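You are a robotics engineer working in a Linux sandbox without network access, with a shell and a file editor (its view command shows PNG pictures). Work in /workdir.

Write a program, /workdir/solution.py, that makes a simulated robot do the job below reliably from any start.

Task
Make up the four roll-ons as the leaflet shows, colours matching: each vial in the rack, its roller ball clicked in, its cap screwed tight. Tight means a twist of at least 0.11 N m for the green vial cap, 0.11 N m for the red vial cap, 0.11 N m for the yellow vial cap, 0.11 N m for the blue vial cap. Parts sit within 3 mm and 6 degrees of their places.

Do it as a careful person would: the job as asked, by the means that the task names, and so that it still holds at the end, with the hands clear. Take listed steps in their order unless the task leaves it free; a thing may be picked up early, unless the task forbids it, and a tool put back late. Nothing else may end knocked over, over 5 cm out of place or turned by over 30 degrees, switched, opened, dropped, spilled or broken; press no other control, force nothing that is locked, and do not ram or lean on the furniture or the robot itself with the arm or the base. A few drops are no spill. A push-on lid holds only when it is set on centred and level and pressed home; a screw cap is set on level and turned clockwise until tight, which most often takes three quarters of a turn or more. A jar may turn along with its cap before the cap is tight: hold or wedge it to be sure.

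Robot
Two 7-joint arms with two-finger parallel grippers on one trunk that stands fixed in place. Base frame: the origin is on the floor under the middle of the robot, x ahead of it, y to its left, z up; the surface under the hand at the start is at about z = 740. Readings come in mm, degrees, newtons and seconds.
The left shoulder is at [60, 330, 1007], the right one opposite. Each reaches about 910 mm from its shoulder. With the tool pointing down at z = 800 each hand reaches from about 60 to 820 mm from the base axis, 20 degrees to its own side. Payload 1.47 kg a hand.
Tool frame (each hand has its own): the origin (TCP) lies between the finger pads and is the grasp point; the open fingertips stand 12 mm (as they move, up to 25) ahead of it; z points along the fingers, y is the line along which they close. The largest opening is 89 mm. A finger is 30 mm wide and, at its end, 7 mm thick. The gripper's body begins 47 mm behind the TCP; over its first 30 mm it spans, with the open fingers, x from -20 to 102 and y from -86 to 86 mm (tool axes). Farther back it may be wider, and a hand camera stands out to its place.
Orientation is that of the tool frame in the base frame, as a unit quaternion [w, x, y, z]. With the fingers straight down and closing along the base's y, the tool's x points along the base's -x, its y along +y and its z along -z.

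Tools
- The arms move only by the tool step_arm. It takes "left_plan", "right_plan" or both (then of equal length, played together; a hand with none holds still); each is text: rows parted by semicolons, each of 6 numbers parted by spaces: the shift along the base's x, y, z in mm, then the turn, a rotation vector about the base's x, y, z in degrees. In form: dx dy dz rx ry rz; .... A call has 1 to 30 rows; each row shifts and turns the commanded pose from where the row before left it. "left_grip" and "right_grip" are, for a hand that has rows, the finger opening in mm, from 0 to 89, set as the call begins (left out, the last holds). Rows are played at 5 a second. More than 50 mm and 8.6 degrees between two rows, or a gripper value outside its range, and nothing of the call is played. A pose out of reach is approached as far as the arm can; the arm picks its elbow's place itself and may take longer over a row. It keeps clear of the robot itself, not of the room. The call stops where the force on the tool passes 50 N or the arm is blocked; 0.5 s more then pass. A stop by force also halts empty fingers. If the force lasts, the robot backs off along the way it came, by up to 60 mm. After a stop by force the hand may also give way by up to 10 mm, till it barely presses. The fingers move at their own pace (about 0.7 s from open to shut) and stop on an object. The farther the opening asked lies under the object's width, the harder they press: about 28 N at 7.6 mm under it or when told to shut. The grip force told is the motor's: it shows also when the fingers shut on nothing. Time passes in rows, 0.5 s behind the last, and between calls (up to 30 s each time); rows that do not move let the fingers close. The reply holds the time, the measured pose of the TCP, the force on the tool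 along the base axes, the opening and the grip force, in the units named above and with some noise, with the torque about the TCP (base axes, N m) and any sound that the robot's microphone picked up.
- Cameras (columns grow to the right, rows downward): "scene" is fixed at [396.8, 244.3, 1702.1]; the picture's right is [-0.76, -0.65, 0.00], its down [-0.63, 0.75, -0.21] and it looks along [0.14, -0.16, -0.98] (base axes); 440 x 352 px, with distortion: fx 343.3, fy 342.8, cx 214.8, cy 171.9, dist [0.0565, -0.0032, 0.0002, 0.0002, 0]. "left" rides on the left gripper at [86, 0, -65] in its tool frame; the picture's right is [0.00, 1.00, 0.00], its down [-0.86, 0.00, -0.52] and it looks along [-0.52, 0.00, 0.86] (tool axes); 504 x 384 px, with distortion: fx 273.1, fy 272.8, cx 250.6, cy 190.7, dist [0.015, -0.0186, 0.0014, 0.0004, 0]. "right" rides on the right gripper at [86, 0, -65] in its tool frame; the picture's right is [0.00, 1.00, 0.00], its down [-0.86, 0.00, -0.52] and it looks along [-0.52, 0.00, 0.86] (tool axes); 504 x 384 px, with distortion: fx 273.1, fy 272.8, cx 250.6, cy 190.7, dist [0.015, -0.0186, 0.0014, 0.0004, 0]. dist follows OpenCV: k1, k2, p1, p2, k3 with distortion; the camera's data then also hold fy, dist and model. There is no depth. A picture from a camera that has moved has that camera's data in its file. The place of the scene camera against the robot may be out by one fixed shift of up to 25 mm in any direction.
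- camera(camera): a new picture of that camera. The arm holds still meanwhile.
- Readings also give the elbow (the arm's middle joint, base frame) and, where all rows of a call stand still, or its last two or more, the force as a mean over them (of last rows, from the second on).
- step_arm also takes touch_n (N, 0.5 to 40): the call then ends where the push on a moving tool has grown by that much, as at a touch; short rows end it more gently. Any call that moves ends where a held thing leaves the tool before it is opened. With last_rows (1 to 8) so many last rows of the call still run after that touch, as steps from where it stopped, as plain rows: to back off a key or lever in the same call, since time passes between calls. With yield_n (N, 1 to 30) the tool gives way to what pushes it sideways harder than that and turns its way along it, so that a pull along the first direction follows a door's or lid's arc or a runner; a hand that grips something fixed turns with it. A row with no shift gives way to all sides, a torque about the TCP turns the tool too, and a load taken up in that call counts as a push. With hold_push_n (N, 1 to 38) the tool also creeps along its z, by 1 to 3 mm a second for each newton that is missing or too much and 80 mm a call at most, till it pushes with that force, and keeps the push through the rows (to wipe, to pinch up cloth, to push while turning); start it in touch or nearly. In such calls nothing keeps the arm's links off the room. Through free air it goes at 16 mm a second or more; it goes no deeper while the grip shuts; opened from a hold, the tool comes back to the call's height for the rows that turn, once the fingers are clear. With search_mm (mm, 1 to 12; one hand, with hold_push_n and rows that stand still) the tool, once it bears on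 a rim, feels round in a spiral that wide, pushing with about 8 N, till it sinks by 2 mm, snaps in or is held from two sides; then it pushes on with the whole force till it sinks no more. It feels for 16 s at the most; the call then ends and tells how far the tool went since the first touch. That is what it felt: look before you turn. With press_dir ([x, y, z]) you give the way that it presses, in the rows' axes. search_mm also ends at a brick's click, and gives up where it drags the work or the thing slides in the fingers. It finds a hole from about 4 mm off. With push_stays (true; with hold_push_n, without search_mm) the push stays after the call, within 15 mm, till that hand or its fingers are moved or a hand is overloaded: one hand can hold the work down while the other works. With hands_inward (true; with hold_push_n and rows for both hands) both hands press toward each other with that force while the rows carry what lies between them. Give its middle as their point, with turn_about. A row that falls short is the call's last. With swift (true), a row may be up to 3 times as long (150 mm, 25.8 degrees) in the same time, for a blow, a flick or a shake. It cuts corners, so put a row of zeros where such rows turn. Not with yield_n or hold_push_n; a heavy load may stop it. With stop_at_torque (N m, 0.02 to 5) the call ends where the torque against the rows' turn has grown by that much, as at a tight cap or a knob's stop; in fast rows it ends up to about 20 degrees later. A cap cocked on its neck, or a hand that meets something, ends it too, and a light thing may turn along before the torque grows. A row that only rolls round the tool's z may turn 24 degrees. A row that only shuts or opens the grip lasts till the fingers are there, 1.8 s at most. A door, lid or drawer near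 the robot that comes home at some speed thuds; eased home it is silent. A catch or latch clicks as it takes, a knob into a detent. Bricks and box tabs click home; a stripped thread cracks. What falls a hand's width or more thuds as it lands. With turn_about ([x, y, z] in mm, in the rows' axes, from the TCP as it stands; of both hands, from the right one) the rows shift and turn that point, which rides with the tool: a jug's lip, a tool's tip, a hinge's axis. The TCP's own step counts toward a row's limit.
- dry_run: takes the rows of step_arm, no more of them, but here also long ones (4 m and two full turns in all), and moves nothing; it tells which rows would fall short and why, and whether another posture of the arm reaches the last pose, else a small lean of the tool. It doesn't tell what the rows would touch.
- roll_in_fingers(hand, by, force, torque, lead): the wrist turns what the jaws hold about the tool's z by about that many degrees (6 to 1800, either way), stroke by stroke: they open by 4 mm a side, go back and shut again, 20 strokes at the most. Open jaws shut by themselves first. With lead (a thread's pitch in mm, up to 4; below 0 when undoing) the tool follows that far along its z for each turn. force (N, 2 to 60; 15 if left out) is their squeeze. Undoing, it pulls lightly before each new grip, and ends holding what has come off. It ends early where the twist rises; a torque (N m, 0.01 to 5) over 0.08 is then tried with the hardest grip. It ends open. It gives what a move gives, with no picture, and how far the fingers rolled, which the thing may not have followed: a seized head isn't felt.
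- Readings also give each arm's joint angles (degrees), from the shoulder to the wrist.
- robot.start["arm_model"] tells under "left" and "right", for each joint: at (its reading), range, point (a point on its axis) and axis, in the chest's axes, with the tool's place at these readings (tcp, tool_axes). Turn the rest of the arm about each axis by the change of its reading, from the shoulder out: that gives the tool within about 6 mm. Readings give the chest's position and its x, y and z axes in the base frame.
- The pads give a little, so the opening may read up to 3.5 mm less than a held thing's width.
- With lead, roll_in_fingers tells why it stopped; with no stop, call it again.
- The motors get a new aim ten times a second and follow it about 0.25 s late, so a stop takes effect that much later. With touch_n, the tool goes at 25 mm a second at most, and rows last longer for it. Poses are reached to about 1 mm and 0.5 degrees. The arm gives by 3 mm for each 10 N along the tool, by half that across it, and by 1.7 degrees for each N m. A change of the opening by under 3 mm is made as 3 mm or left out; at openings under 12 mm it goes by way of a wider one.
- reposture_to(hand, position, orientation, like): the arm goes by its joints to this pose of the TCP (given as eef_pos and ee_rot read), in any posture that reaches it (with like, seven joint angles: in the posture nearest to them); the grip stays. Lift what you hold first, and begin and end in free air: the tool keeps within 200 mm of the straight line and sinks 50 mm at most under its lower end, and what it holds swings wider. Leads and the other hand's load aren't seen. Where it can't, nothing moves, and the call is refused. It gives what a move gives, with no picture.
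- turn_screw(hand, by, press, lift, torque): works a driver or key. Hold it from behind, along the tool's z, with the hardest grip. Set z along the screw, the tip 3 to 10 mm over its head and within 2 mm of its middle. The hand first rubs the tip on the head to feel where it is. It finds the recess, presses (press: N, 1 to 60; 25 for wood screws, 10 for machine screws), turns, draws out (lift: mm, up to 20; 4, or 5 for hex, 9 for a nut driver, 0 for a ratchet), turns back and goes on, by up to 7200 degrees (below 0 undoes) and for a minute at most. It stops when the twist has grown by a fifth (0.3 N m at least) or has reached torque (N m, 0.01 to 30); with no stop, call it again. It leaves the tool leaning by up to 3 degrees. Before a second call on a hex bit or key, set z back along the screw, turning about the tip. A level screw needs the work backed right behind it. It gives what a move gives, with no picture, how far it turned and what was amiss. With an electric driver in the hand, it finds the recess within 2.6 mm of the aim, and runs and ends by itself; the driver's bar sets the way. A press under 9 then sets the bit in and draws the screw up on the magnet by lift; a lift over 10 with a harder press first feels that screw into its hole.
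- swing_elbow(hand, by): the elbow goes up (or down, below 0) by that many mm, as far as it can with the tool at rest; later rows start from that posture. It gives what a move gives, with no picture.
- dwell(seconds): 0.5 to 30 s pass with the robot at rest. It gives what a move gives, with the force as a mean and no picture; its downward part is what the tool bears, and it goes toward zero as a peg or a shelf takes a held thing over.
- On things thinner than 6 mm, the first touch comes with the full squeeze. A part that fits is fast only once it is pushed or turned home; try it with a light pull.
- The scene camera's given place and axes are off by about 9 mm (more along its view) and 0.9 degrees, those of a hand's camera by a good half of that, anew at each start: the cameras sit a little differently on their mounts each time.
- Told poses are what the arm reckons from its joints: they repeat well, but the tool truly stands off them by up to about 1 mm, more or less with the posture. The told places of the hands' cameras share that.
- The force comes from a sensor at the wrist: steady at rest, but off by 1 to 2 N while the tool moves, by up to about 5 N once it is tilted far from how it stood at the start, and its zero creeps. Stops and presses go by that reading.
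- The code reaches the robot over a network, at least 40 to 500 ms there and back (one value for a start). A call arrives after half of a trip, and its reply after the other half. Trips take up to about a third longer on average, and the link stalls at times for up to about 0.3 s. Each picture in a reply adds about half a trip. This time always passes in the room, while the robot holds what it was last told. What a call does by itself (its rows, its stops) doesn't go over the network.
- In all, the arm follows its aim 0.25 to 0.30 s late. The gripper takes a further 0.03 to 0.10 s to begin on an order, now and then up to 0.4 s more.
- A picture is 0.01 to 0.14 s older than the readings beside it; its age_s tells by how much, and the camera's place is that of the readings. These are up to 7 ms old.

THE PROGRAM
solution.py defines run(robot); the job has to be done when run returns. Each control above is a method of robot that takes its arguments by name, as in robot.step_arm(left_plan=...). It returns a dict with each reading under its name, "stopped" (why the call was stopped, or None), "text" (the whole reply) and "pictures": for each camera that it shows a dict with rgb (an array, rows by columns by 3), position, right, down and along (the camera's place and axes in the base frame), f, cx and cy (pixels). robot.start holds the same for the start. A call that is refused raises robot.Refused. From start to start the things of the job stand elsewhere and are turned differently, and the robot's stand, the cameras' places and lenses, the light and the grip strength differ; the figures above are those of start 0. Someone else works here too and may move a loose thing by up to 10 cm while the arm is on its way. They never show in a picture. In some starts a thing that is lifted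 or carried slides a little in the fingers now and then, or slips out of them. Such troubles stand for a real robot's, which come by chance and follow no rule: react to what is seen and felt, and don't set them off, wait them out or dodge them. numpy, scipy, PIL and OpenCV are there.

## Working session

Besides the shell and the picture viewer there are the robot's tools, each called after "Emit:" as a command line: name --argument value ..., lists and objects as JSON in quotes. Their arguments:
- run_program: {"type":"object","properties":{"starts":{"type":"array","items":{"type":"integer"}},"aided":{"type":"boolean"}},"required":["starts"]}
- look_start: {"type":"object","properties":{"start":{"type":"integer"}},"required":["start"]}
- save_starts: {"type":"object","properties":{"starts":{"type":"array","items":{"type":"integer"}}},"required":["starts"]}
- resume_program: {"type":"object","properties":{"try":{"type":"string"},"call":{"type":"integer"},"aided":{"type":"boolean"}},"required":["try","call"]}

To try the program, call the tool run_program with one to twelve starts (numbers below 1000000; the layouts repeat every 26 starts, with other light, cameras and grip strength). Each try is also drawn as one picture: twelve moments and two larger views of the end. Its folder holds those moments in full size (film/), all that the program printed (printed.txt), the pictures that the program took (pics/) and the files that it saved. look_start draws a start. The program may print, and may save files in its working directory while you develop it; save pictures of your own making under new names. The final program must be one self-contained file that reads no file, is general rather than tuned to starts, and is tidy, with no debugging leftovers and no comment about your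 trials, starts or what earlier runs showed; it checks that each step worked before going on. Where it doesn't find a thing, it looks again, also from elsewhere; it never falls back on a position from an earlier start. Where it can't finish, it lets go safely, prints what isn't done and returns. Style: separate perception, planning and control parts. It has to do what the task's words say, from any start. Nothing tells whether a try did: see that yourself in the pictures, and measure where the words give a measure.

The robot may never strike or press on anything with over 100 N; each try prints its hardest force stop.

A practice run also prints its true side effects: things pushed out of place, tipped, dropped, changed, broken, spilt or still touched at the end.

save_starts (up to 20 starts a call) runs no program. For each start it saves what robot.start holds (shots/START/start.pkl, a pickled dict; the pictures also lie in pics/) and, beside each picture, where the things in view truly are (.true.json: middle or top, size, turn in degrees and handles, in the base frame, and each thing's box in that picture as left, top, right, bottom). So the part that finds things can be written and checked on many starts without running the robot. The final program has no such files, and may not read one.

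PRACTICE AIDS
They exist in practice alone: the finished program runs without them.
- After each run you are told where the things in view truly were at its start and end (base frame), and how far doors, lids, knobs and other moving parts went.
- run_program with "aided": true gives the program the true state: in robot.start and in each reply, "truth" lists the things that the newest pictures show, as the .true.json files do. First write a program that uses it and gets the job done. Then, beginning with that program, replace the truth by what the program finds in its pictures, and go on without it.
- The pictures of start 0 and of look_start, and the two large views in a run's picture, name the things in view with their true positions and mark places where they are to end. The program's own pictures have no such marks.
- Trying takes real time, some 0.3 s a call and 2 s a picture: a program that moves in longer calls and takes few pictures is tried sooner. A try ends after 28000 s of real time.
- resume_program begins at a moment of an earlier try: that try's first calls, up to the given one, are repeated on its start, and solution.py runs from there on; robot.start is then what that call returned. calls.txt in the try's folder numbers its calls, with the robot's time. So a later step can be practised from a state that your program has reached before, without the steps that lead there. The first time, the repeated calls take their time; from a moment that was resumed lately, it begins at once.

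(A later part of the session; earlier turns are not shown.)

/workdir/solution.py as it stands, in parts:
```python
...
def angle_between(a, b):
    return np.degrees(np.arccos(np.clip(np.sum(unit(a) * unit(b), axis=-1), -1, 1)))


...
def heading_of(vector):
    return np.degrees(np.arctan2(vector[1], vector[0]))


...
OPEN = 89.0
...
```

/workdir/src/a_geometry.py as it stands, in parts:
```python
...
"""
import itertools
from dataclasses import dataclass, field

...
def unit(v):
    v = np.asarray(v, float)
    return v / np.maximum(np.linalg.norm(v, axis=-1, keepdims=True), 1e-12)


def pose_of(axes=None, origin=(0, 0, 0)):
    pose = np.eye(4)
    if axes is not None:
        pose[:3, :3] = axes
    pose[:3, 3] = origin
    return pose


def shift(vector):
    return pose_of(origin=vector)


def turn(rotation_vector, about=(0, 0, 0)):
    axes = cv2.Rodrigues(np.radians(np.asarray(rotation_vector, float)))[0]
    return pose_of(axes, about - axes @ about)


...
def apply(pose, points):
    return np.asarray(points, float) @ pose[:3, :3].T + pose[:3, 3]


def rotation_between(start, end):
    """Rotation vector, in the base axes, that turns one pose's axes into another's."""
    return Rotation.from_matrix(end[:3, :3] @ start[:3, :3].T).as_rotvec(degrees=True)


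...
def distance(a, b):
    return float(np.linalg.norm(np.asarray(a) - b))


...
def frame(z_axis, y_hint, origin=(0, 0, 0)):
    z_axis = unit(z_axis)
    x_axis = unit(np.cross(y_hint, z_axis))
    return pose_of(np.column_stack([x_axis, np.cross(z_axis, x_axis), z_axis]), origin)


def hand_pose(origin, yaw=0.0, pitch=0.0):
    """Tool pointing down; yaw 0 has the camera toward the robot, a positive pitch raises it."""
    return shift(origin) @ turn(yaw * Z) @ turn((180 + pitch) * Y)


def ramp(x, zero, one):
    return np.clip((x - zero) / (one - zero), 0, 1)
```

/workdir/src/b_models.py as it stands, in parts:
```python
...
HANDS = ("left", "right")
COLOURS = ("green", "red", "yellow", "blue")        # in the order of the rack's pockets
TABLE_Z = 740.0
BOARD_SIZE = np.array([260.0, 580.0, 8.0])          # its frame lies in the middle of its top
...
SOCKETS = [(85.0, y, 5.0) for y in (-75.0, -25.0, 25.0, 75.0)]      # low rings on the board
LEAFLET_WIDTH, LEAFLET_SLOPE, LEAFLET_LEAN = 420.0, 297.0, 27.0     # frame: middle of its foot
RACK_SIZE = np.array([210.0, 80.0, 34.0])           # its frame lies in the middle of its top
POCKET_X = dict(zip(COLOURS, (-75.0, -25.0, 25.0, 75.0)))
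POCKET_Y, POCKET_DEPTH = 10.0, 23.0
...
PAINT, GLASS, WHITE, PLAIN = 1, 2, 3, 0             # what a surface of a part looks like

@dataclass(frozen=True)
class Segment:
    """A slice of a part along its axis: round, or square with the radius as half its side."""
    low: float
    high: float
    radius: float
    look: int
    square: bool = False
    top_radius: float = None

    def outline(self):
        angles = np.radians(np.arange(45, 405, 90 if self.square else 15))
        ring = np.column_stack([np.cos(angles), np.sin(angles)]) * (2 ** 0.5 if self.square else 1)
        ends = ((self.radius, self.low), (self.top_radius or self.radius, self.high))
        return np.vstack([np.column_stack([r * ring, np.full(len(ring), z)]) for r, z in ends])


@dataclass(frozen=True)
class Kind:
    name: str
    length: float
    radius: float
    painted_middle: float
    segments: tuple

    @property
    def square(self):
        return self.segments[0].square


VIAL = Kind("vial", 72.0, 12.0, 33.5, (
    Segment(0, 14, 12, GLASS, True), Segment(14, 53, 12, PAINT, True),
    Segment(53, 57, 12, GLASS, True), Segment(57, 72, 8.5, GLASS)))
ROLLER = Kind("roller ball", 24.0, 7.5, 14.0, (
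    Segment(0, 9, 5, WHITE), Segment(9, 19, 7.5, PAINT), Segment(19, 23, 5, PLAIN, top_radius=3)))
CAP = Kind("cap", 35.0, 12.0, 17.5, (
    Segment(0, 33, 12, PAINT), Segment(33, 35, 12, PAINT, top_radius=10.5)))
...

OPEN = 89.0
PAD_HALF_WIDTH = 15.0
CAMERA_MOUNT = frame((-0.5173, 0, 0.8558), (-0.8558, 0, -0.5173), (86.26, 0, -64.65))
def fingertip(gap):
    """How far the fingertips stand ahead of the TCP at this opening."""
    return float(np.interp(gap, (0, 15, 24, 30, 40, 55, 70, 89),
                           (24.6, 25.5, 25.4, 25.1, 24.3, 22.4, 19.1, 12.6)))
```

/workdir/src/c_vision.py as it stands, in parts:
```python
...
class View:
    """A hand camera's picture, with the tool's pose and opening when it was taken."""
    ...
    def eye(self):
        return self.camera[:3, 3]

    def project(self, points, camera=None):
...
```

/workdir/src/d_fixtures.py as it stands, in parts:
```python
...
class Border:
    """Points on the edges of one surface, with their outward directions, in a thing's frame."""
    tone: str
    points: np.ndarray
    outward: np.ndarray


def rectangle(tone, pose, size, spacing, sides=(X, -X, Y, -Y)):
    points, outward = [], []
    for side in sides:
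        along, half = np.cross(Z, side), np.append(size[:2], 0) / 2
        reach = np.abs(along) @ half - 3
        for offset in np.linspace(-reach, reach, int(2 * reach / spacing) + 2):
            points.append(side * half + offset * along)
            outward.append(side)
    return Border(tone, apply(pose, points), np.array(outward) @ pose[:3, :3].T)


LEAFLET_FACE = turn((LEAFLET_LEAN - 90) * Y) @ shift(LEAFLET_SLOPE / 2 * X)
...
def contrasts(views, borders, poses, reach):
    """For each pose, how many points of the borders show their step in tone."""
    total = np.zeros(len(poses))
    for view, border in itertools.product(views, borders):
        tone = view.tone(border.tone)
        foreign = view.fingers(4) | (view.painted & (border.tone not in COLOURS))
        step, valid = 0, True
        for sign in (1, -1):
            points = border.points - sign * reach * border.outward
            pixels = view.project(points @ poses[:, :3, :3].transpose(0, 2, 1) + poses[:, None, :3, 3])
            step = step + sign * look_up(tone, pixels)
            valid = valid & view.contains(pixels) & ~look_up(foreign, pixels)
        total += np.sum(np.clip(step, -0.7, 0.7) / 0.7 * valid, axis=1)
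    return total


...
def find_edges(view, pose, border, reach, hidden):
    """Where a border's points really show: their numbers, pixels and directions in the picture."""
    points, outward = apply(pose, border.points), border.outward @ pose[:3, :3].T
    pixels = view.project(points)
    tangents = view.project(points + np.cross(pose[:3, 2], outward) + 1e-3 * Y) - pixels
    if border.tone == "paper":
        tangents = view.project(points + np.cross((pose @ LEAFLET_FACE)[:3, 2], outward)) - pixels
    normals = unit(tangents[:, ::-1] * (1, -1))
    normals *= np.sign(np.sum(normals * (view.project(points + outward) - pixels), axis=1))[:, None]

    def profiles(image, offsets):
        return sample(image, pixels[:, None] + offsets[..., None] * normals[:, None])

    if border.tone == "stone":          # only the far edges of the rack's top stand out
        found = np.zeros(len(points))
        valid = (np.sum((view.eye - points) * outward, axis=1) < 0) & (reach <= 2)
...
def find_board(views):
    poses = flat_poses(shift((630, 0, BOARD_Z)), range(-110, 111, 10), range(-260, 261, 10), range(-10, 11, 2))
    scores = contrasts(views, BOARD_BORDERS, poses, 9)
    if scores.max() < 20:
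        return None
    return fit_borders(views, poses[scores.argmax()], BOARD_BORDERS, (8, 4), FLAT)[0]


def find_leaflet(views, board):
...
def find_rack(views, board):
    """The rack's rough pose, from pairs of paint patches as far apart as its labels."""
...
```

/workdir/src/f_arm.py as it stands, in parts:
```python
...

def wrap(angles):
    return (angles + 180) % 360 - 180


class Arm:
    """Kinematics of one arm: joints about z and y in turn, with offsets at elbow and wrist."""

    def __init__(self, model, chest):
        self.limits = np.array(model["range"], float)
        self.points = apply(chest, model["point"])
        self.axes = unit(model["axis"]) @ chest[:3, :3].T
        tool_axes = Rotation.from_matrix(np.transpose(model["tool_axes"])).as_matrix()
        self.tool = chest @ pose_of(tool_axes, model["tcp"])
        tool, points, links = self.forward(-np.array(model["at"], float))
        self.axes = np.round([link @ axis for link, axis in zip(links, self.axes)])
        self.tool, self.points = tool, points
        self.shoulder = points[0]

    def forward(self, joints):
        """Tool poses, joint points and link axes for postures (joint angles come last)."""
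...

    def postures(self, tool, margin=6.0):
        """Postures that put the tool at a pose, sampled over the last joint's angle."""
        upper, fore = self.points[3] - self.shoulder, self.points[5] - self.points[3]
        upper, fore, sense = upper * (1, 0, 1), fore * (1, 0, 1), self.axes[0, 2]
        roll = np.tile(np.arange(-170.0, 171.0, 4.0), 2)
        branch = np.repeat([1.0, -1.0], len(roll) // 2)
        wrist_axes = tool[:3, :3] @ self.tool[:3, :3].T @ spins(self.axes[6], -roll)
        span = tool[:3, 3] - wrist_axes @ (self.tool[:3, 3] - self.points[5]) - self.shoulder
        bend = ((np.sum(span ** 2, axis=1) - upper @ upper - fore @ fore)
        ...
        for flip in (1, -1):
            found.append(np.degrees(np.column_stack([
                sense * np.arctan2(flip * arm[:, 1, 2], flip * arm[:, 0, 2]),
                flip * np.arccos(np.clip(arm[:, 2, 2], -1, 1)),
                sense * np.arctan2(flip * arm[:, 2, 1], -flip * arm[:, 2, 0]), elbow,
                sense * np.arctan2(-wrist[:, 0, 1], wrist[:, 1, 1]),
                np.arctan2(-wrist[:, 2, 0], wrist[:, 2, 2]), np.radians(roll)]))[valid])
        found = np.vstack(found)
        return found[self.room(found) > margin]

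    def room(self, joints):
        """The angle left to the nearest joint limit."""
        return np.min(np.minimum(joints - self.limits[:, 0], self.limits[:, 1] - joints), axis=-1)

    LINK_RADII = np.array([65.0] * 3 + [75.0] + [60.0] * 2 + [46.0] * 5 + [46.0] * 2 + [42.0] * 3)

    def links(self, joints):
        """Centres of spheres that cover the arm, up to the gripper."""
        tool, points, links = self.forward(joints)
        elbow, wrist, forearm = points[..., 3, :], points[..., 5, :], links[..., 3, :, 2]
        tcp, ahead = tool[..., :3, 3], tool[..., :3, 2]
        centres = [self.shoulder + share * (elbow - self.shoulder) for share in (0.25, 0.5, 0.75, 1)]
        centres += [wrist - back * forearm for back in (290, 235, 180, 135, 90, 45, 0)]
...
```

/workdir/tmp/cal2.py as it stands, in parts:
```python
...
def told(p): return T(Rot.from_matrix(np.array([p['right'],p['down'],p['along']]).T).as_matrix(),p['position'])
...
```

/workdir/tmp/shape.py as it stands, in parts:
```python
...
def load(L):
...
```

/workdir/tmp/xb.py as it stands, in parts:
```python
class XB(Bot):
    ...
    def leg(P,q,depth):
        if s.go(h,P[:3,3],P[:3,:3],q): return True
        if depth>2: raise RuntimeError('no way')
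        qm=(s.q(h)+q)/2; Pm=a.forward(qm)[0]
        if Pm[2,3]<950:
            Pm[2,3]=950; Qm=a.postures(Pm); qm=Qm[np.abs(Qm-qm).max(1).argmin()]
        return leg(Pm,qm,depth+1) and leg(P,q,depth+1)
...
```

```bash
cd /workdir; python3 - <<'EOF'
s=open('/workdir/src/d_fixtures.py').read()
s=s.replace('''    """Points on the edges of one surface, with their outward directions, in a thing's frame."""
    tone: str
    points: np.ndarray
    outward: np.ndarray
''','''    """Points on the edges of one flat surface, in the frame of the thing that has it."""
    tone: str
    points: np.ndarray
    outward: np.ndarray
    along: np.ndarray
''')
s=s.replace('''    return Border(tone, apply(pose, points), np.array(outward) @ pose[:3, :3].T)
''','''    axes = pose[:3, :3].T
    return Border(tone, apply(pose, points), outward @ axes, np.cross(Z, outward) @ axes)
''')
s=s.replace('''    tangents = view.project(points + np.cross(pose[:3, 2], outward) + 1e-3 * Y) - pixels
    if border.tone == "paper":
        tangents = view.project(points + np.cross((pose @ LEAFLET_FACE)[:3, 2], outward)) - pixels
''','''    tangents = view.project(apply(pose, border.points + border.along)) - pixels
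''')
open('/workdir/src/d_fixtures.py','w').write(s)
s=open('/workdir/src/a_geometry.py').read()
s=s.replace('import itertools\n','import functools\nimport itertools\n')
s=s.replace('''def rotation_between''','''def apply_each(poses, points):
    """The points as each of several poses places them."""
    poses = np.asarray(poses)
    return points @ np.swapaxes(poses[..., :3, :3], -1, -2) + poses[..., None, :3, 3]


def rotation_between''')
s+='''

def wrap(angles):
    return (angles + 180) % 360 - 180


def between(start, end, share):
    """The pose that lies this share of the way along a straight move."""
    return (shift(share * (end[:3, 3] - start[:3, 3]))
            @ turn(share * rotation_between(start, end), start[:3, 3]) @ start)
'''
open('/workdir/src/a_geometry.py','w').write(s)
s=open('/workdir/src/d_fixtures.py').read()
s=s.replace('view.project(points @ poses[:, :3, :3].transpose(0, 2, 1) + poses[:, None, :3, 3])','view.project(apply_each(poses, points))')
open('/workdir/src/d_fixtures.py','w').write(s)

s=open('/workdir/src/b_models.py').read()
s+='''

@functools.cache
def gripper_spheres(gap, coarse=False):
    """Spheres that cover the gripper at an opening: rows of x, y, z and radius, in its frame."""
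    tip, half = fingertip(gap), gap / 2
    knuckle = np.array([0, half + 10, tip - 50, 18])
    joint = np.array([0, np.interp(gap, (0, 24, 50, 89), (38, 50, 61, 73)),
                      np.interp(gap, (0, 24, 50, 89), (-43, -47, -52, -68)), 20])
    side = [knuckle, joint, (knuckle + joint) / 2, (0, 12, -71, 27), (0, 36, -71, 27),
            (0, 14, -100, 33), (0, 28, -100, 33), (0, 14, -130, 40), (-46, 15, -102, 26)]
    if coarse:
        side += [(x, half + 4, tip - back, 10) for x in (-8, 8) for back in (8, 26)]
    else:
        side += [(x, half + 3.5, tip - back, 3.5) for x in np.linspace(-12.5, 12.5, 7)
                 for back in (3.5, 7.5, 12, 18, 25, 33)]
        side += [(x, half + 7, tip - back, 6.5) for x in (-5, 5) for back in (16, 23, 30, 37)]
    side = np.array(side, float)
    return np.vstack([side, side * (1, -1, 1, 1), (93, 0, -83, 32), (55, 0, -105, 18)])


@dataclass(eq=False)
class Part:
    kind: Kind
    colour: str
    pose: np.ndarray = None         # None while it is not known
    placed: bool = False

    def __str__(self):
        return f"{self.colour} {self.kind.name}"

    @property
    def middle(self):
        return apply(self.pose, self.kind.length / 2 * Z)
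'''
s=s.replace('''    @property
    def square(self):
        return self.segments[0].square
''','''    @property
    def square(self):
        return self.segments[0].square

    @property
    def spheres(self):
        """Spheres along the axis that fill the part: rows of x, y, z and radius."""
        heights = np.linspace(self.radius, self.length - self.radius, 5)
        return np.array([(0, 0, z, self.radius) for z in heights])
''')
open('/workdir/src/b_models.py','w').write(s)

s=open('/workdir/src/f_arm.py').read()
s=s.replace('''def wrap(angles):
    return (angles + 180) % 360 - 180


''','')
s=s.replace('''        self.limits = np.array(model["range"], float)
''','''        self.limits = np.array(model["range"], float) + (14, -14)
        self.limits[3, 1], self.limits[5] = 155, (-55, 128)     # the arm must not fold onto itself
''')
s=s.replace('def postures(self, tool, margin=6.0):','def postures(self, tool):').replace('return found[self.room(found) > margin]','return found[self.room(found) > 0]')
a=s.index('    LINK_RADII')
s=s[:a]+'''    def strain(self, joints):
        """A cost, comparable to degrees of travel, of postures near the limits or with a low elbow."""
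        room = np.minimum(joints - self.limits[:, 0], self.limits[:, 1] - joints)
        return (40 * np.sum(ramp(room, 25, 0) ** 2, axis=-1) + 60 * ramp(joints[..., 3], 55, 33) ** 2
                + 60 * ramp(np.abs(joints[..., 1]), 50, 100) + 40 * ramp(np.abs(joints[..., 5]), 25, 0))

    def follow(self, joints, pose):
        """The nearest postures that take the tool on to a pose, and by how much they miss it."""
        for _ in range(4):
            tool, points, links = self.forward(joints)
            axes = np.einsum("nkij,kj->nki", links, self.axes)
            slopes = np.concatenate([np.cross(axes, tool[:, None, :3, 3] - points) / 200, axes], axis=2)
            tilt = np.cross(tool[:, :3, :3], pose[:3, :3], axisa=1, axisb=0).sum(axis=1) / 2
            miss = np.concatenate([(pose[:3, 3] - tool[:, :3, 3]) / 200, tilt], axis=1)
            normal = slopes.transpose(0, 2, 1) @ slopes + 1e-3 * np.eye(6)
            joints = joints + np.degrees(slopes @ np.linalg.solve(normal, miss[..., None]))[..., 0]
        return joints, 200 * np.linalg.norm(miss, axis=1)

'''+s[a:]
open('/workdir/src/f_arm.py','w').write(s)
EOF
cat > src/g_world.py <<'EOF'


# ======================================================================================
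# Planning: what stands where
# ======================================================================================

@dataclass
class Solid:
    """A box or a cylinder about its pose's z, grown on all sides by a skin."""
    pose: np.ndarray
    half: np.ndarray
    round: bool = False
    skin: float = 0.0

    def distances(self, points):
        local = np.abs((points - self.pose[:3, 3]) @ self.pose[:3, :3])
        if self.round:
            local = np.stack([np.hypot(local[..., 0], local[..., 1]), local[..., 2]], axis=-1)
        excess = local - (self.half[1:] if self.round else self.half)
        outside = np.sqrt(np.sum(np.maximum(excess, 0) ** 2, axis=-1))
        return outside + np.minimum(excess.max(axis=-1), 0) - self.skin

    def corners(self):
        return apply(self.pose, self.half * np.array(list(itertools.product((-1, 1), repeat=3))))


def block(pose, low, high):
    low, high = np.array(low, float), np.array(high, float)
    return Solid(pose @ shift((low + high) / 2), (high - low) / 2)


def clearance(solids, centres, radii, enough=60.0):
    """The least distance, up to what is enough, between each set of spheres and the solids."""
    least = np.full(centres.shape[:-2], enough)
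    points = centres.reshape(-1, 3)
    middle = (points.min(axis=0) + points.max(axis=0)) / 2
    reach = distance(points.max(axis=0), middle) + np.max(radii) + enough
    for solid in solids:
        if solid.distances(middle) < reach:
            least = np.minimum(least, np.min(solid.distances(centres) - radii, axis=-1))
    return least


def solids_of(part):
    return [Solid(part.pose @ shift((low + high) / 2 * Z), np.array([radius, radius, (high - low) / 2]), not square)
            for low, high, radius, square in part.kind.bulk]


class World:
    """What has been seen so far."""

    def __init__(self):
        self.board = self.leaflet = self.rack = None
        self.parts = {(kind, colour): Part(kind, colour) for kind in KINDS for colour in COLOURS}

    def room(self):
        """The table, and the bounds of the free space around the board."""
        table = [block(shift(TABLE_Z * Z), (-2000, -2000, -200), (2000, 2000, 0))]
        if self.board is None:
            return table
        spot = shift(np.append(self.board[:2, 3], TABLE_Z))
        return table + [
            block(spot, (-2000, -900, 0), (2000, -590, 2000)),      # side wall
            block(spot, (330, -2000, 0), (700, 2000, 2000)),        # back wall
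            block(spot, (-90, 540, 0), (400, 1500, 155)),           # sideboard
            block(spot, (40, -600, 0), (300, -435, 100))]           # the corner with the laundry

    def fixtures(self):
        solids = []
        if self.board is not None:
            solids.append(Solid(self.board @ shift(-BOARD_SIZE[2] / 2 * Z), BOARD_SIZE / 2))
            solids += [Solid(self.board @ shift(spot), np.array([10.0, 10, 5]), True) for spot in SOCKETS]
            leaflet, width = self.leaflet, LEAFLET_WIDTH / 2 + 5
            if leaflet is None:
                leaflet, width = self.board @ shift((BOARD_SIZE[0] / 2 + 20, 0, -BOARD_SIZE[2])), width + 70
            solids.append(block(leaflet @ LEAFLET_FACE, (-LEAFLET_SLOPE / 2 - 40, -width, -60),
                                (LEAFLET_SLOPE / 2 + 5, width, 1)))
        if self.rack is not None:
            solids.append(Solid(self.rack @ shift(-RACK_SIZE[2] / 2 * Z), RACK_SIZE / 2))
        return solids

    def known(self, without=()):
        return [part for part in self.parts.values() if part.pose is not None and part not in without]

    def solids(self, without=()):
        return self.room() + self.fixtures() + [s for part in self.known(without) for s in solids_of(part)]

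    def seat(self, part):
        """The pose in which a part is to end."""
        if part.kind is VIAL:
            return self.rack @ shift((POCKET_X[part.colour], POCKET_Y, -POCKET_DEPTH))
        return self.parts[VIAL, part.colour].pose @ shift(part.kind.seat_height * Z)
EOF
python3 - <<'EOF'
s=open('/workdir/src/b_models.py').read()
a=s.index('@dataclass(frozen=True)\nclass Kind'); b=s.index('OPEN = 89')
s=s[:a]+'''@dataclass(frozen=True)
class Kind:
    name: str
    length: float
    radius: float
    painted_middle: float
    seat_height: float      # of its lower end above the vial's foot, when it is home
    segments: tuple

    @property
    def square(self):
        return self.segments[0].square

    @property
    def bulk(self):
        """Low end, high end, radius and squareness of each stretch of one thickness."""
        groups = itertools.groupby(self.segments, lambda segment: (segment.radius, segment.square))
        return [(same[0].low, same[-1].high, *shape) for shape, group in groups for same in [list(group)]]

    @property
    def spheres(self):
        """Spheres along the axis that fill the part: rows of x, y, z and radius."""
        heights = np.linspace(self.radius, self.length - self.radius, 5)
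        return np.array([(0, 0, z, self.radius) for z in heights])


VIAL = Kind("vial", 72.0, 12.0, 33.5, 0.0, (
    Segment(0, 14, 12, GLASS, True), Segment(14, 53, 12, PAINT, True),
    Segment(53, 57, 12, GLASS, True), Segment(57, 72, 8.5, GLASS)))
ROLLER = Kind("roller ball", 24.0, 7.5, 14.0, 63.5, (
    Segment(0, 9, 5, WHITE), Segment(9, 19, 7.5, PAINT), Segment(19, 23, 5, PLAIN, top_radius=3)))
CAP = Kind("cap", 35.0, 12.0, 17.5, 58.0, (
    Segment(0, 33, 12, PAINT), Segment(33, 35, 12, PAINT, top_radius=10.5)))
KINDS = (VIAL, ROLLER, CAP)

'''+s[b:]
open('/workdir/src/b_models.py','w').write(s)
EOF
cat > src/h_motion.py <<'EOF'


# ======================================================================================
# Planning: postures, routes and viewpoints
# ======================================================================================

class Setback(Exception):
    """A step did not go as planned; the job looks again and tries anew."""


def travel(start, postures):
    """A cost, in degrees, of moving between postures."""
    change = np.abs(postures - start) * (1, 1.3, 1, 1.3, 0.7, 0.7, 0.4)
    return change.max(axis=-1) + 0.2 * change.sum(axis=-1)


def placed_spheres(pose, spheres):
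    return np.column_stack([apply(pose, spheres[:, :3]), spheres[:, 3]])


class Mover:
    """Plans the free moves of one arm among solids, with its fingers at one opening."""

    MARGIN = 14.0       # kept at the ends of a free move; it grows toward the middle

    def __init__(self, arm, solids, gap, load=None):
        self.arm, self.solids = arm, solids
        self.hand = gripper_spheres(round(gap), coarse=True)
        if load is not None:
            self.hand = np.vstack([self.hand, load])

    def hand_clearance(self, tools):
        return clearance(self.solids, apply_each(tools, self.hand[:, :3]), self.hand[:, 3])

    def arm_clearance(self, postures):
        links = self.arm.links(postures)
        column = Solid(shift(self.arm.shoulder - 120 * Z), np.array([70.0, 70, 170]), True)
        return np.minimum(clearance(self.solids, links, Arm.LINK_RADII),
                          np.min(column.distances(links[..., 8:, :]) - 90, axis=-1))

    def clearance(self, postures):
        return np.minimum(self.arm_clearance(postures), self.hand_clearance(self.arm.forward(postures)[0]))

    def postures(self, path):
        """Postures at the first pose from which the arm can follow a path, and their costs."""
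        first = self.arm.postures(path[0])[::2]
        joints, costs = first, np.zeros(len(first))
        for step, pose in enumerate(path):
            if not len(first):
                break
            miss = 0.0
            if step:
                joints, miss = self.arm.follow(joints, pose)
            room = self.arm_clearance(joints)
            costs = np.maximum(costs, self.arm.strain(joints) + 3 * np.maximum(45 - room, 0)
                               + 1.5 * np.maximum(travel(first, joints) - 30, 0))
            good = (room > self.MARGIN) & (miss < 1) & (self.arm.room(joints) > -5) & (joints[:, 3] > 33)
            first, joints, costs = first[good], joints[good], costs[good]
        return first, costs

    def is_free(self, chain):
        """Whether the straight joint moves through a chain of postures keep clear."""
        way = np.vstack([np.linspace(a, b, int(np.abs(b - a).max() / 3) + 2)
                         for a, b in itertools.pairwise(chain)])
        room = self.clearance(way)
        gone = np.minimum(*(np.abs(way - end).max(axis=1) for end in (way[0], way[-1])))
        needed = np.interp(gone, (0, 25), (min(self.MARGIN, room[0], room[-1]) - 3, 2 * self.MARGIN))
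        return bool(np.all(room > needed))

    def raised(self, joints):
        """A nearby posture with the tool higher and a little nearer to the shoulder."""
        tool = self.arm.forward(joints)[0]
        inward = unit((self.arm.shoulder - tool[:3, 3]) * (1, 1, 0))
        rise = np.clip(1030 - tool[2, 3], 0, 130)
        for pull in (0.0, 0.5, 1.2):
            found, miss = self.arm.follow(joints[None], shift(rise * (Z + pull * inward)) @ tool)
            if miss[0] < 5 and self.arm.room(found)[0] > 0 and found[0, 3] > 36:
                return found[0]
        return joints

    def route(self, start, goal):
        """A chain of postures from start to goal, or None."""
        first, last = self.raised(start), self.raised(goal)
        for vias in ([], [first], [last], [first, last]):
            if self.is_free([start, *vias, goal]):
                return self.legs([start, *vias, goal])
        noise = np.random.default_rng(0).normal(size=(400, 7)) * np.linspace(8, 45, 400)[:, None]
        vias = (first + last) / 2 + noise
        vias = vias[(self.arm.room(vias) > 0) & (vias[:, 3] > 36)]
        vias = vias[self.clearance(vias) > 3 * self.MARGIN] if len(vias) else vias
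        for via in vias[:40]:
            for chain in ([start, via, goal], [start, first, via, last, goal]):
                if self.is_free(chain):
                    return self.legs(chain)
        return None

    def legs(self, chain):
        """The chain cut up until the tool runs nearly straight on each leg."""
        stops = []
        for start, end in itertools.pairwise(chain):
            tools = self.arm.forward(np.linspace(start, end, 13))[0][:, :3, 3]
            astray = np.linalg.norm(tools - np.linspace(tools[0], tools[-1], 13), axis=1).max()
            sunk = min(tools[0, 2], tools[-1, 2]) - tools[:, 2].min()
            if astray > 110 or sunk > 30:
                stops += self.legs([start, (start + end) / 2, end])
            elif np.abs(end - start).max() > 0.2:
                stops.append(end)
        return stops

    def cheapest_route(self, start, postures, costs):
        """The route to the cheapest of these postures that has one, and that posture's number."""
        for index in np.argsort(costs + travel(start, postures))[:6]:
            route = self.route(start, postures[index])
            if route is not None:
                return route, index
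        raise Setback("there is no free way for the arm")

    def viewpoint(self, start, target, reach, merit, pitches=(-12, 0, 15, 30)):
        """A route to a pose whose camera looks at the target; merit(tool, sight) lowers the cost."""
        options = []
        for yaw, pitch, far in itertools.product(range(0, 360, 20), pitches, (1.0, 1.3)):
            tool = hand_pose((0, 0, 0), yaw, pitch)
            camera = tool @ CAMERA_MOUNT
            tool = shift(target - far * reach * camera[:3, 2] - camera[:3, 3]) @ tool
            options.append((tool, camera[:3, 2], far))
        room = self.hand_clearance(np.array([tool for tool, _, _ in options]))
        steps = np.linspace(25, 0.7 * reach, 10)[:, None]
        sights = np.array([target - steps * sight for _, sight, _ in options])
        in_sight = clearance(self.solids, sights, np.zeros(1))
        ranked = []
        for (tool, sight, far), hand_room, sight_room in zip(options, room, in_sight):
            postures = self.arm.postures(tool)[::2] if hand_room > 2 * self.MARGIN else []
            if len(postures):
                cost = 400 * (far - 1) + 300 * ramp(sight_room, 13, 0) - merit(tool, sight)
                ranked.append((cost + np.min(travel(start, postures) + self.arm.strain(postures)), cost, tool))
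        found, costs = [np.zeros((0, 7))], [np.zeros(0)]
        for _, cost, tool in sorted(ranked, key=lambda entry: entry[0]):
            postures, strains = self.postures([tool])
            found.append(postures)
            costs.append(strains + cost)
            if sum(len(p) > 0 for p in found) >= 6:
                break
        return self.cheapest_route(start, np.vstack(found), np.concatenate(costs))[0]
EOF
cat > src/j_control.py <<'EOF'


# ======================================================================================
# Control
# ======================================================================================

class Control:
    """The robot's calls, with its latest readings and the pose that each hand was told."""

    def __init__(self, robot):
        self.robot, self.readings = robot, robot.start
        self.aims = {hand: self.tool(hand) for hand in HANDS}
        self.sounds = []
        chest = pose_of(np.transpose(robot.start["chest axes"]), robot.start["chest position"])
        self.arms = {hand: Arm(robot.start["arm_model"][hand], chest) for hand in HANDS}

    def tool(self, hand):
        axes = Rotation.from_quat(np.roll(self.readings[f"{hand}_ee_rot"], -1)).as_matrix()
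        return pose_of(axes, self.readings[f"{hand}_eef_pos"])

    def joints(self, hand):
        return np.array(self.readings[f"{hand}_joint angles"], float)

    def gap(self, hand):
        return float(self.readings[f"{hand}_finger_gap"])

    def force(self, hand):
        return np.array(self.readings.get(f"{hand}_mean force", self.readings[f"{hand}_ft_force"]), float)

    def moment(self, hand):
        return np.array(self.readings[f"{hand}_moment"], float)

    def call(self, name, **arguments):
        try:
            self.readings = getattr(self.robot, name)(**arguments)
        except self.robot.Refused as refusal:
            raise Setback(f"{name} was refused: {refusal}") from refusal
        if self.readings.get("heard"):
            self.sounds.append(str(self.readings["heard"]))
        return self.readings["stopped"]

    def view(self, hand, mounts, picture=None):
        picture = picture or self.robot.camera(camera=hand)["pictures"][hand]
        axes = frame(picture["along"], picture["down"])[:3, :3] @ CAMERA_MOUNT[:3, :3].T
        return View(picture, hand, pose_of(axes, self.tool(hand)[:3, 3]), self.gap(hand), mounts)

    def move(self, hand, goal, stride=30.0, sweep=7.0, rest=0, grip=None, **options):
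        """A straight move, in rows of at most a stride and a sweep; tells why it stopped, if so."""
        start = self.aims[hand]
        change = np.append(goal[:3, 3] - start[:3, 3], rotation_between(start, goal))
        rows = max(np.linalg.norm(change[:3]) / stride, np.linalg.norm(change[3:]) / sweep)
        rows = int(np.clip(np.ceil(rows), 1, 30 - rest))
        plan = [change / rows] * rows + [np.zeros(6)] * rest
        options[f"{hand}_plan"] = "; ".join(" ".join(f"{value:.3f}" for value in row) for row in plan)
        if grip is not None:
            options[f"{hand}_grip"] = float(grip)
        stopped = self.call("step_arm", **options)
        short = "out of reach" in self.readings["text"] and distance(self.tool(hand)[:3, 3], goal[:3, 3]) > 2
        self.aims[hand] = self.tool(hand) if stopped or short or "hold_push_n" in options else goal
        if short and not stopped:
            raise Setback(f"the {hand} hand fell short of its goal")
        return stopped

    def move_by(self, hand, vector, **options):
        return self.move(hand, shift(vector) @ self.aims[hand], **options)

    def set_grip(self, hand, gap):
        self.move(hand, self.aims[hand], grip=gap)

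    def settle(self, hand, goal, tolerance=0.45):
        """Takes out the small error that is left after a move."""
        for _ in range(3):
            tool = self.tool(hand)
            error, tilt = goal[:3, 3] - tool[:3, 3], rotation_between(tool, goal)
            if np.linalg.norm(error) < tolerance and np.linalg.norm(tilt) < 0.6:
                return
            self.move(hand, shift(error) @ turn(tilt, self.aims[hand][:3, 3]) @ self.aims[hand], rest=1)

    def follow(self, hand, route):
        for joints in route:
            self.reposture(hand, joints)

    def reposture(self, hand, joints, splits=2):
        goal = self.arms[hand].forward(joints)[0]
        try:
            stopped = self.call("reposture_to", hand=hand, position=goal[:3, 3].tolist(), like=joints.tolist(),
                                orientation=np.roll(Rotation.from_matrix(goal[:3, :3]).as_quat(), 1).tolist())
        except Setback:
            if not splits:
                raise
            for stop in ((self.joints(hand) + joints) / 2, joints):
                self.reposture(hand, stop, splits - 1)
            return
        self.aims[hand] = self.tool(hand) if stopped else goal
        if stopped:
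            raise Setback(f"the {hand} arm was stopped: {stopped}")
        if np.abs(self.joints(hand) - joints).max() > 40:
            raise Setback(f"the {hand} arm took another posture")
EOF
```

```text
(no output)
```

```bash
cd /workdir; python3 - <<'EOF'
s=open('/workdir/src/h_motion.py').read()
s=s.replace("pitches=(-12, 0, 15, 30)","pitches=(-25, -12, 0, 15)")
s=s.replace('''        room = self.hand_clearance(np.array([tool for tool, _, _ in options]))
''','''        tools = np.array([tool for tool, _, _ in options])
        lowest = np.min(apply_each(tools, self.hand[:, :3])[..., 2] - self.hand[:, 3], axis=1)
        room = self.hand_clearance(tools) * (lowest > TABLE_Z + 95)
''')
open('/workdir/src/h_motion.py','w').write(s)
s=open('/workdir/src/g_world.py').read()
s=s.replace('''        self.board = self.leaflet = self.rack = None
''','''        self.board = self.leaflet = self.rack = None
        self.surveyed = False
''')
s=s.replace('''        """The table, and the bounds of the free space around the board."""
        table = [block(shift(TABLE_Z * Z), (-2000, -2000, -200), (2000, 2000, 0))]
''','''        """The table (with all that may stand on it, until it is surveyed) and the room's bounds."""
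        table = [block(shift(TABLE_Z * Z), (-2000, -2000, -200), (2000, 2000, 0 if self.surveyed else 95))]
''')
open('/workdir/src/g_world.py','w').write(s)
s=open('/workdir/src/h_motion.py').read()
s=s.replace('''        in_sight = clearance(self.solids, sights, np.zeros(1))
''','''        in_sight = clearance(self.solids[1:], sights, np.zeros(1))      # the first is the table
''')
open('/workdir/src/h_motion.py','w').write(s)
EOF
cat > src/k_job.py <<'EOF'


# ======================================================================================
# The job
# ======================================================================================

PARKING = {"left": hand_pose((330, 340, 1070)), "right": hand_pose((330, -300, 1070))}


class Job:
    def __init__(self, robot):
        self.control, self.world = Control(robot), World()
        self.mounts = {hand: CAMERA_MOUNT for hand in HANDS}
        self.views = [self.control.view(hand, self.mounts, robot.start["pictures"][hand]) for hand in HANDS]
        self.parked = set()

    def mover(self, hand, gap=None, load=None, without=()):
        other = HANDS[1 - HANDS.index(hand)]
        arm, joints = self.control.arms[other], self.control.joints(other)
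        spheres = np.vstack([
            np.column_stack([arm.links(joints), Arm.LINK_RADII]),
            placed_spheres(self.control.tool(other), np.array([(20, 0, -70, 110), (0, 0, -10, 60)])),
            (*(arm.shoulder - 60 * Z), 90), (*(arm.shoulder - 190 * Z), 90)])
        solids = self.world.solids(without) + [Solid(shift(s[:3]), np.zeros(3), skin=s[3] + 15) for s in spheres]
        return Mover(self.control.arms[hand], solids, self.control.gap(hand) if gap is None else gap, load)

    def park(self, hand):
        if hand not in self.parked:
            mover = self.mover(hand)
            route, _ = mover.cheapest_route(self.control.joints(hand), *mover.postures([PARKING[hand]]))
            self.control.follow(hand, route)
            self.parked.add(hand)

    def take_over(self, hand):
        self.park(HANDS[1 - HANDS.index(hand)])
        self.parked.discard(hand)

    def look(self, hand, target, reach, merit):
        self.take_over(hand)
        if self.control.gap(hand) < OPEN - 20:
            self.control.set_grip(hand, OPEN)
        self.control.follow(hand, self.mover(hand).viewpoint(self.control.joints(hand), target, reach, merit))
        self.views.append(self.control.view(hand, self.mounts))
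        return self.views[-1]

    def look_around(self, hand, target, reach, count, spread=45.0):
        """Views of a target from directions that differ by about the spread."""
        views = []

        def merit(tool, sight):
            apart = [angle_between(sight, view.camera[:3, 2]) for view in views]
            return 300 * min(apart + [spread]) / spread

        for _ in range(count):
            views.append(self.look(hand, target, reach, merit))
        return views

    def calibration_views(self, hand):
        views = []

        def merit(tool, sight):
            turned = [np.linalg.norm(rotation_between(view.tool, tool)) for view in views]
            tilted = [angle_between(view.tool[:3, 2], tool[:3, 2]) for view in views]
            return 4 * min(turned + [70]) + 6 * min(tilted + [25])

        for _ in range(5):
            views.append(self.look(hand, self.world.rack[:3, 3], 240, merit))
        return views

    def survey(self):
        world = self.world
        world.board = find_board(self.views)
        world.rack = find_rack(self.views, world.board)
        for hand, side in zip(HANDS, (1, -1)):
            self.calibration_views(hand)
            self.look_around(hand, apply(world.board, (10, side * 240, 0)), 360, 2, 35)
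            self.look_around(hand, apply(world.board, (100, side * 70, 0)), 300, 1)
EOF
cat > tmp/logwrap.py <<'EOF'


import pickle, time
class Logged:
    def __init__(s, robot):
        s._r, s.start, s.Refused, s.log, s.t0 = robot, robot.start, robot.Refused, [], time.time()
    def __getattr__(s, name):
        def call(**k):
            t = time.time()
            try:
                r = getattr(s._r, name)(**k)
            except s.Refused as e:
                s.log.append((name, k, {'refused': str(e)})); print('   REFUSED', name, e); raise
            r['real'] = time.time() - t; r['wall'] = time.time()
            s.log.append((name, k, r)); return r
        return call
    def save(s):
        pickle.dump((s.start, s.log), open('log.pkl', 'wb'))
        print('real %.0f s, of it in calls %.0f' % (time.time() - s.t0, sum(r.get('real', 0) for n, k, r in s.log)))
EOF
cat > tmp/x.py <<'EOF'
def run(robot):
    robot=Logged(robot)
    try:
        job=Job(robot); job.survey(); w=job.world
        T={t['name']:t for r in [robot.start]+[r for n,k,r in robot.log] for t in r.get('truth',[])}
        oil=dict(zip(COLOURS,['rosemary','hibiscus','argan','mint']))
        for (kind,col),p in w.parts.items():
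            n={VIAL:oil[col]+' oil vial',ROLLER:col+' roller ball',CAP:col+' vial cap'}[kind]
            if n in T: p.pose=shift(np.array(T[n]['centre'])-kind.length/2*Z); p.tilt=T[n]['tilt']
            else: print('unseen',n)
        w.surveyed=True; w.leaflet=find_leaflet(job.views[:2],w.board)
        for p in sorted([p for p in w.known() if p.tilt>5 or p.kind is not VIAL or p.colour=='blue'],key=lambda p:p.middle[1]):
            robot.log.append(('mark',{'part':str(p)},{}))
            job.look_around('left' if p.middle[1]>0 else 'right',p.middle,190,2,50)
    finally: robot.save()
EOF
cat > xb.sh <<'EOF'
cd /workdir; cat src/*.py tmp/logwrap.py tmp/x.py > solution.py
EOF
sh xb.sh
cat > tmp/fake.py <<'EOF'
# kinematic stand-in for offline planning checks
class Fake:
    class Refused(Exception): pass
    def __init__(s,st):
        s.start=st; s.st=dict(st); ch=pose_of(np.array(st['chest axes']).T,st['chest position']); s.arms={h:Arm(st['arm_model'][h],ch) for h in HANDS}; s.n=0; s.deg=0
    def put(s,h,q):
        P=s.arms[h].forward(q)[0]; s.st=dict(s.st); s.st[h+'_joint angles']=list(q); s.st[h+'_eef_pos']=list(P[:3,3]); s.st[h+'_ee_rot']=list(np.roll(Rotation.from_matrix(P[:3,:3]).as_quat(),1)); s.st['text']=''; return s.st
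    def reposture_to(s,hand,position,orientation,like):
        s.n+=1; s.deg+=np.abs(np.array(like)-s.st[hand+'_joint angles']).max(); return s.put(hand,np.array(like))
    def camera(s,camera):
        p=dict(s.start['pictures'][camera]); C=s.arms[camera].forward(np.array(s.st[camera+'_joint angles']))[0]@CAMERA_MOUNT
        p['along'],p['down']=C[:3,2],C[:3,1]; return {'pictures':{camera:p}}
EOF
cat > tmp/t.py <<'EOF'
exec(open('/workdir/tmp/dev.py').read()+open('/workdir/tmp/fake.py').read())
for s in [0,7,9,12,25]:
    st=pickle.load(open(f'shots/{s}/start.pkl','rb')); r=Fake(st); t=time.time(); j=Job(r); j.survey()
    print(s,r.n,r.deg,'%.1f'%(time.time()-t))
    if s==0:
        for v in j.views: print(v.hand,v.tool[:3,3],round(heading_of(v.tool[:3,0])),round(angle_between(v.tool[:3,2],-Z)))
EOF
python3 tmp/t.py
```

```text
0 21 1431.1234330708216 2.7
left [ 412.1  211.1 1037.3] 180 0
right [ 429.9 -172.  1049. ] 180 0
left [456.   30.3 911.8] 180 12
left [522.5  30.2 927.8] -100 15
left [584.8   7.8 911.8] -20 12
left [594.3  90.8 893.6] 40 25
left [522.3  30.6 927.7] 100 15
left [ 641.4  336.6 1009. ] 80 15
left [602.1 494.1 926.4] 100 25
left [739.3 131.9 951.4] 0 15
right [471.7 -12.1 911.8] -140 12
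right [569.3 -50.6 893.5] -60 25
right [534.   95.9 911.8] 80 12
right [522.4  30.6 927.7] 160 15
right [560.3  30.6 922.7] 0 0
right [ 652.2 -197.8 1009. ] -40 15
right [ 600.8 -322.4  965.3] -100 12
right [ 694.8 -149.4  893. ] -100 25
7 20 1337.0014685453602 2.4
9 19 1310.4762887246598 2.3
12 19 1584.629421944599 2.5
25 20 1245.953387949099 2.3
```

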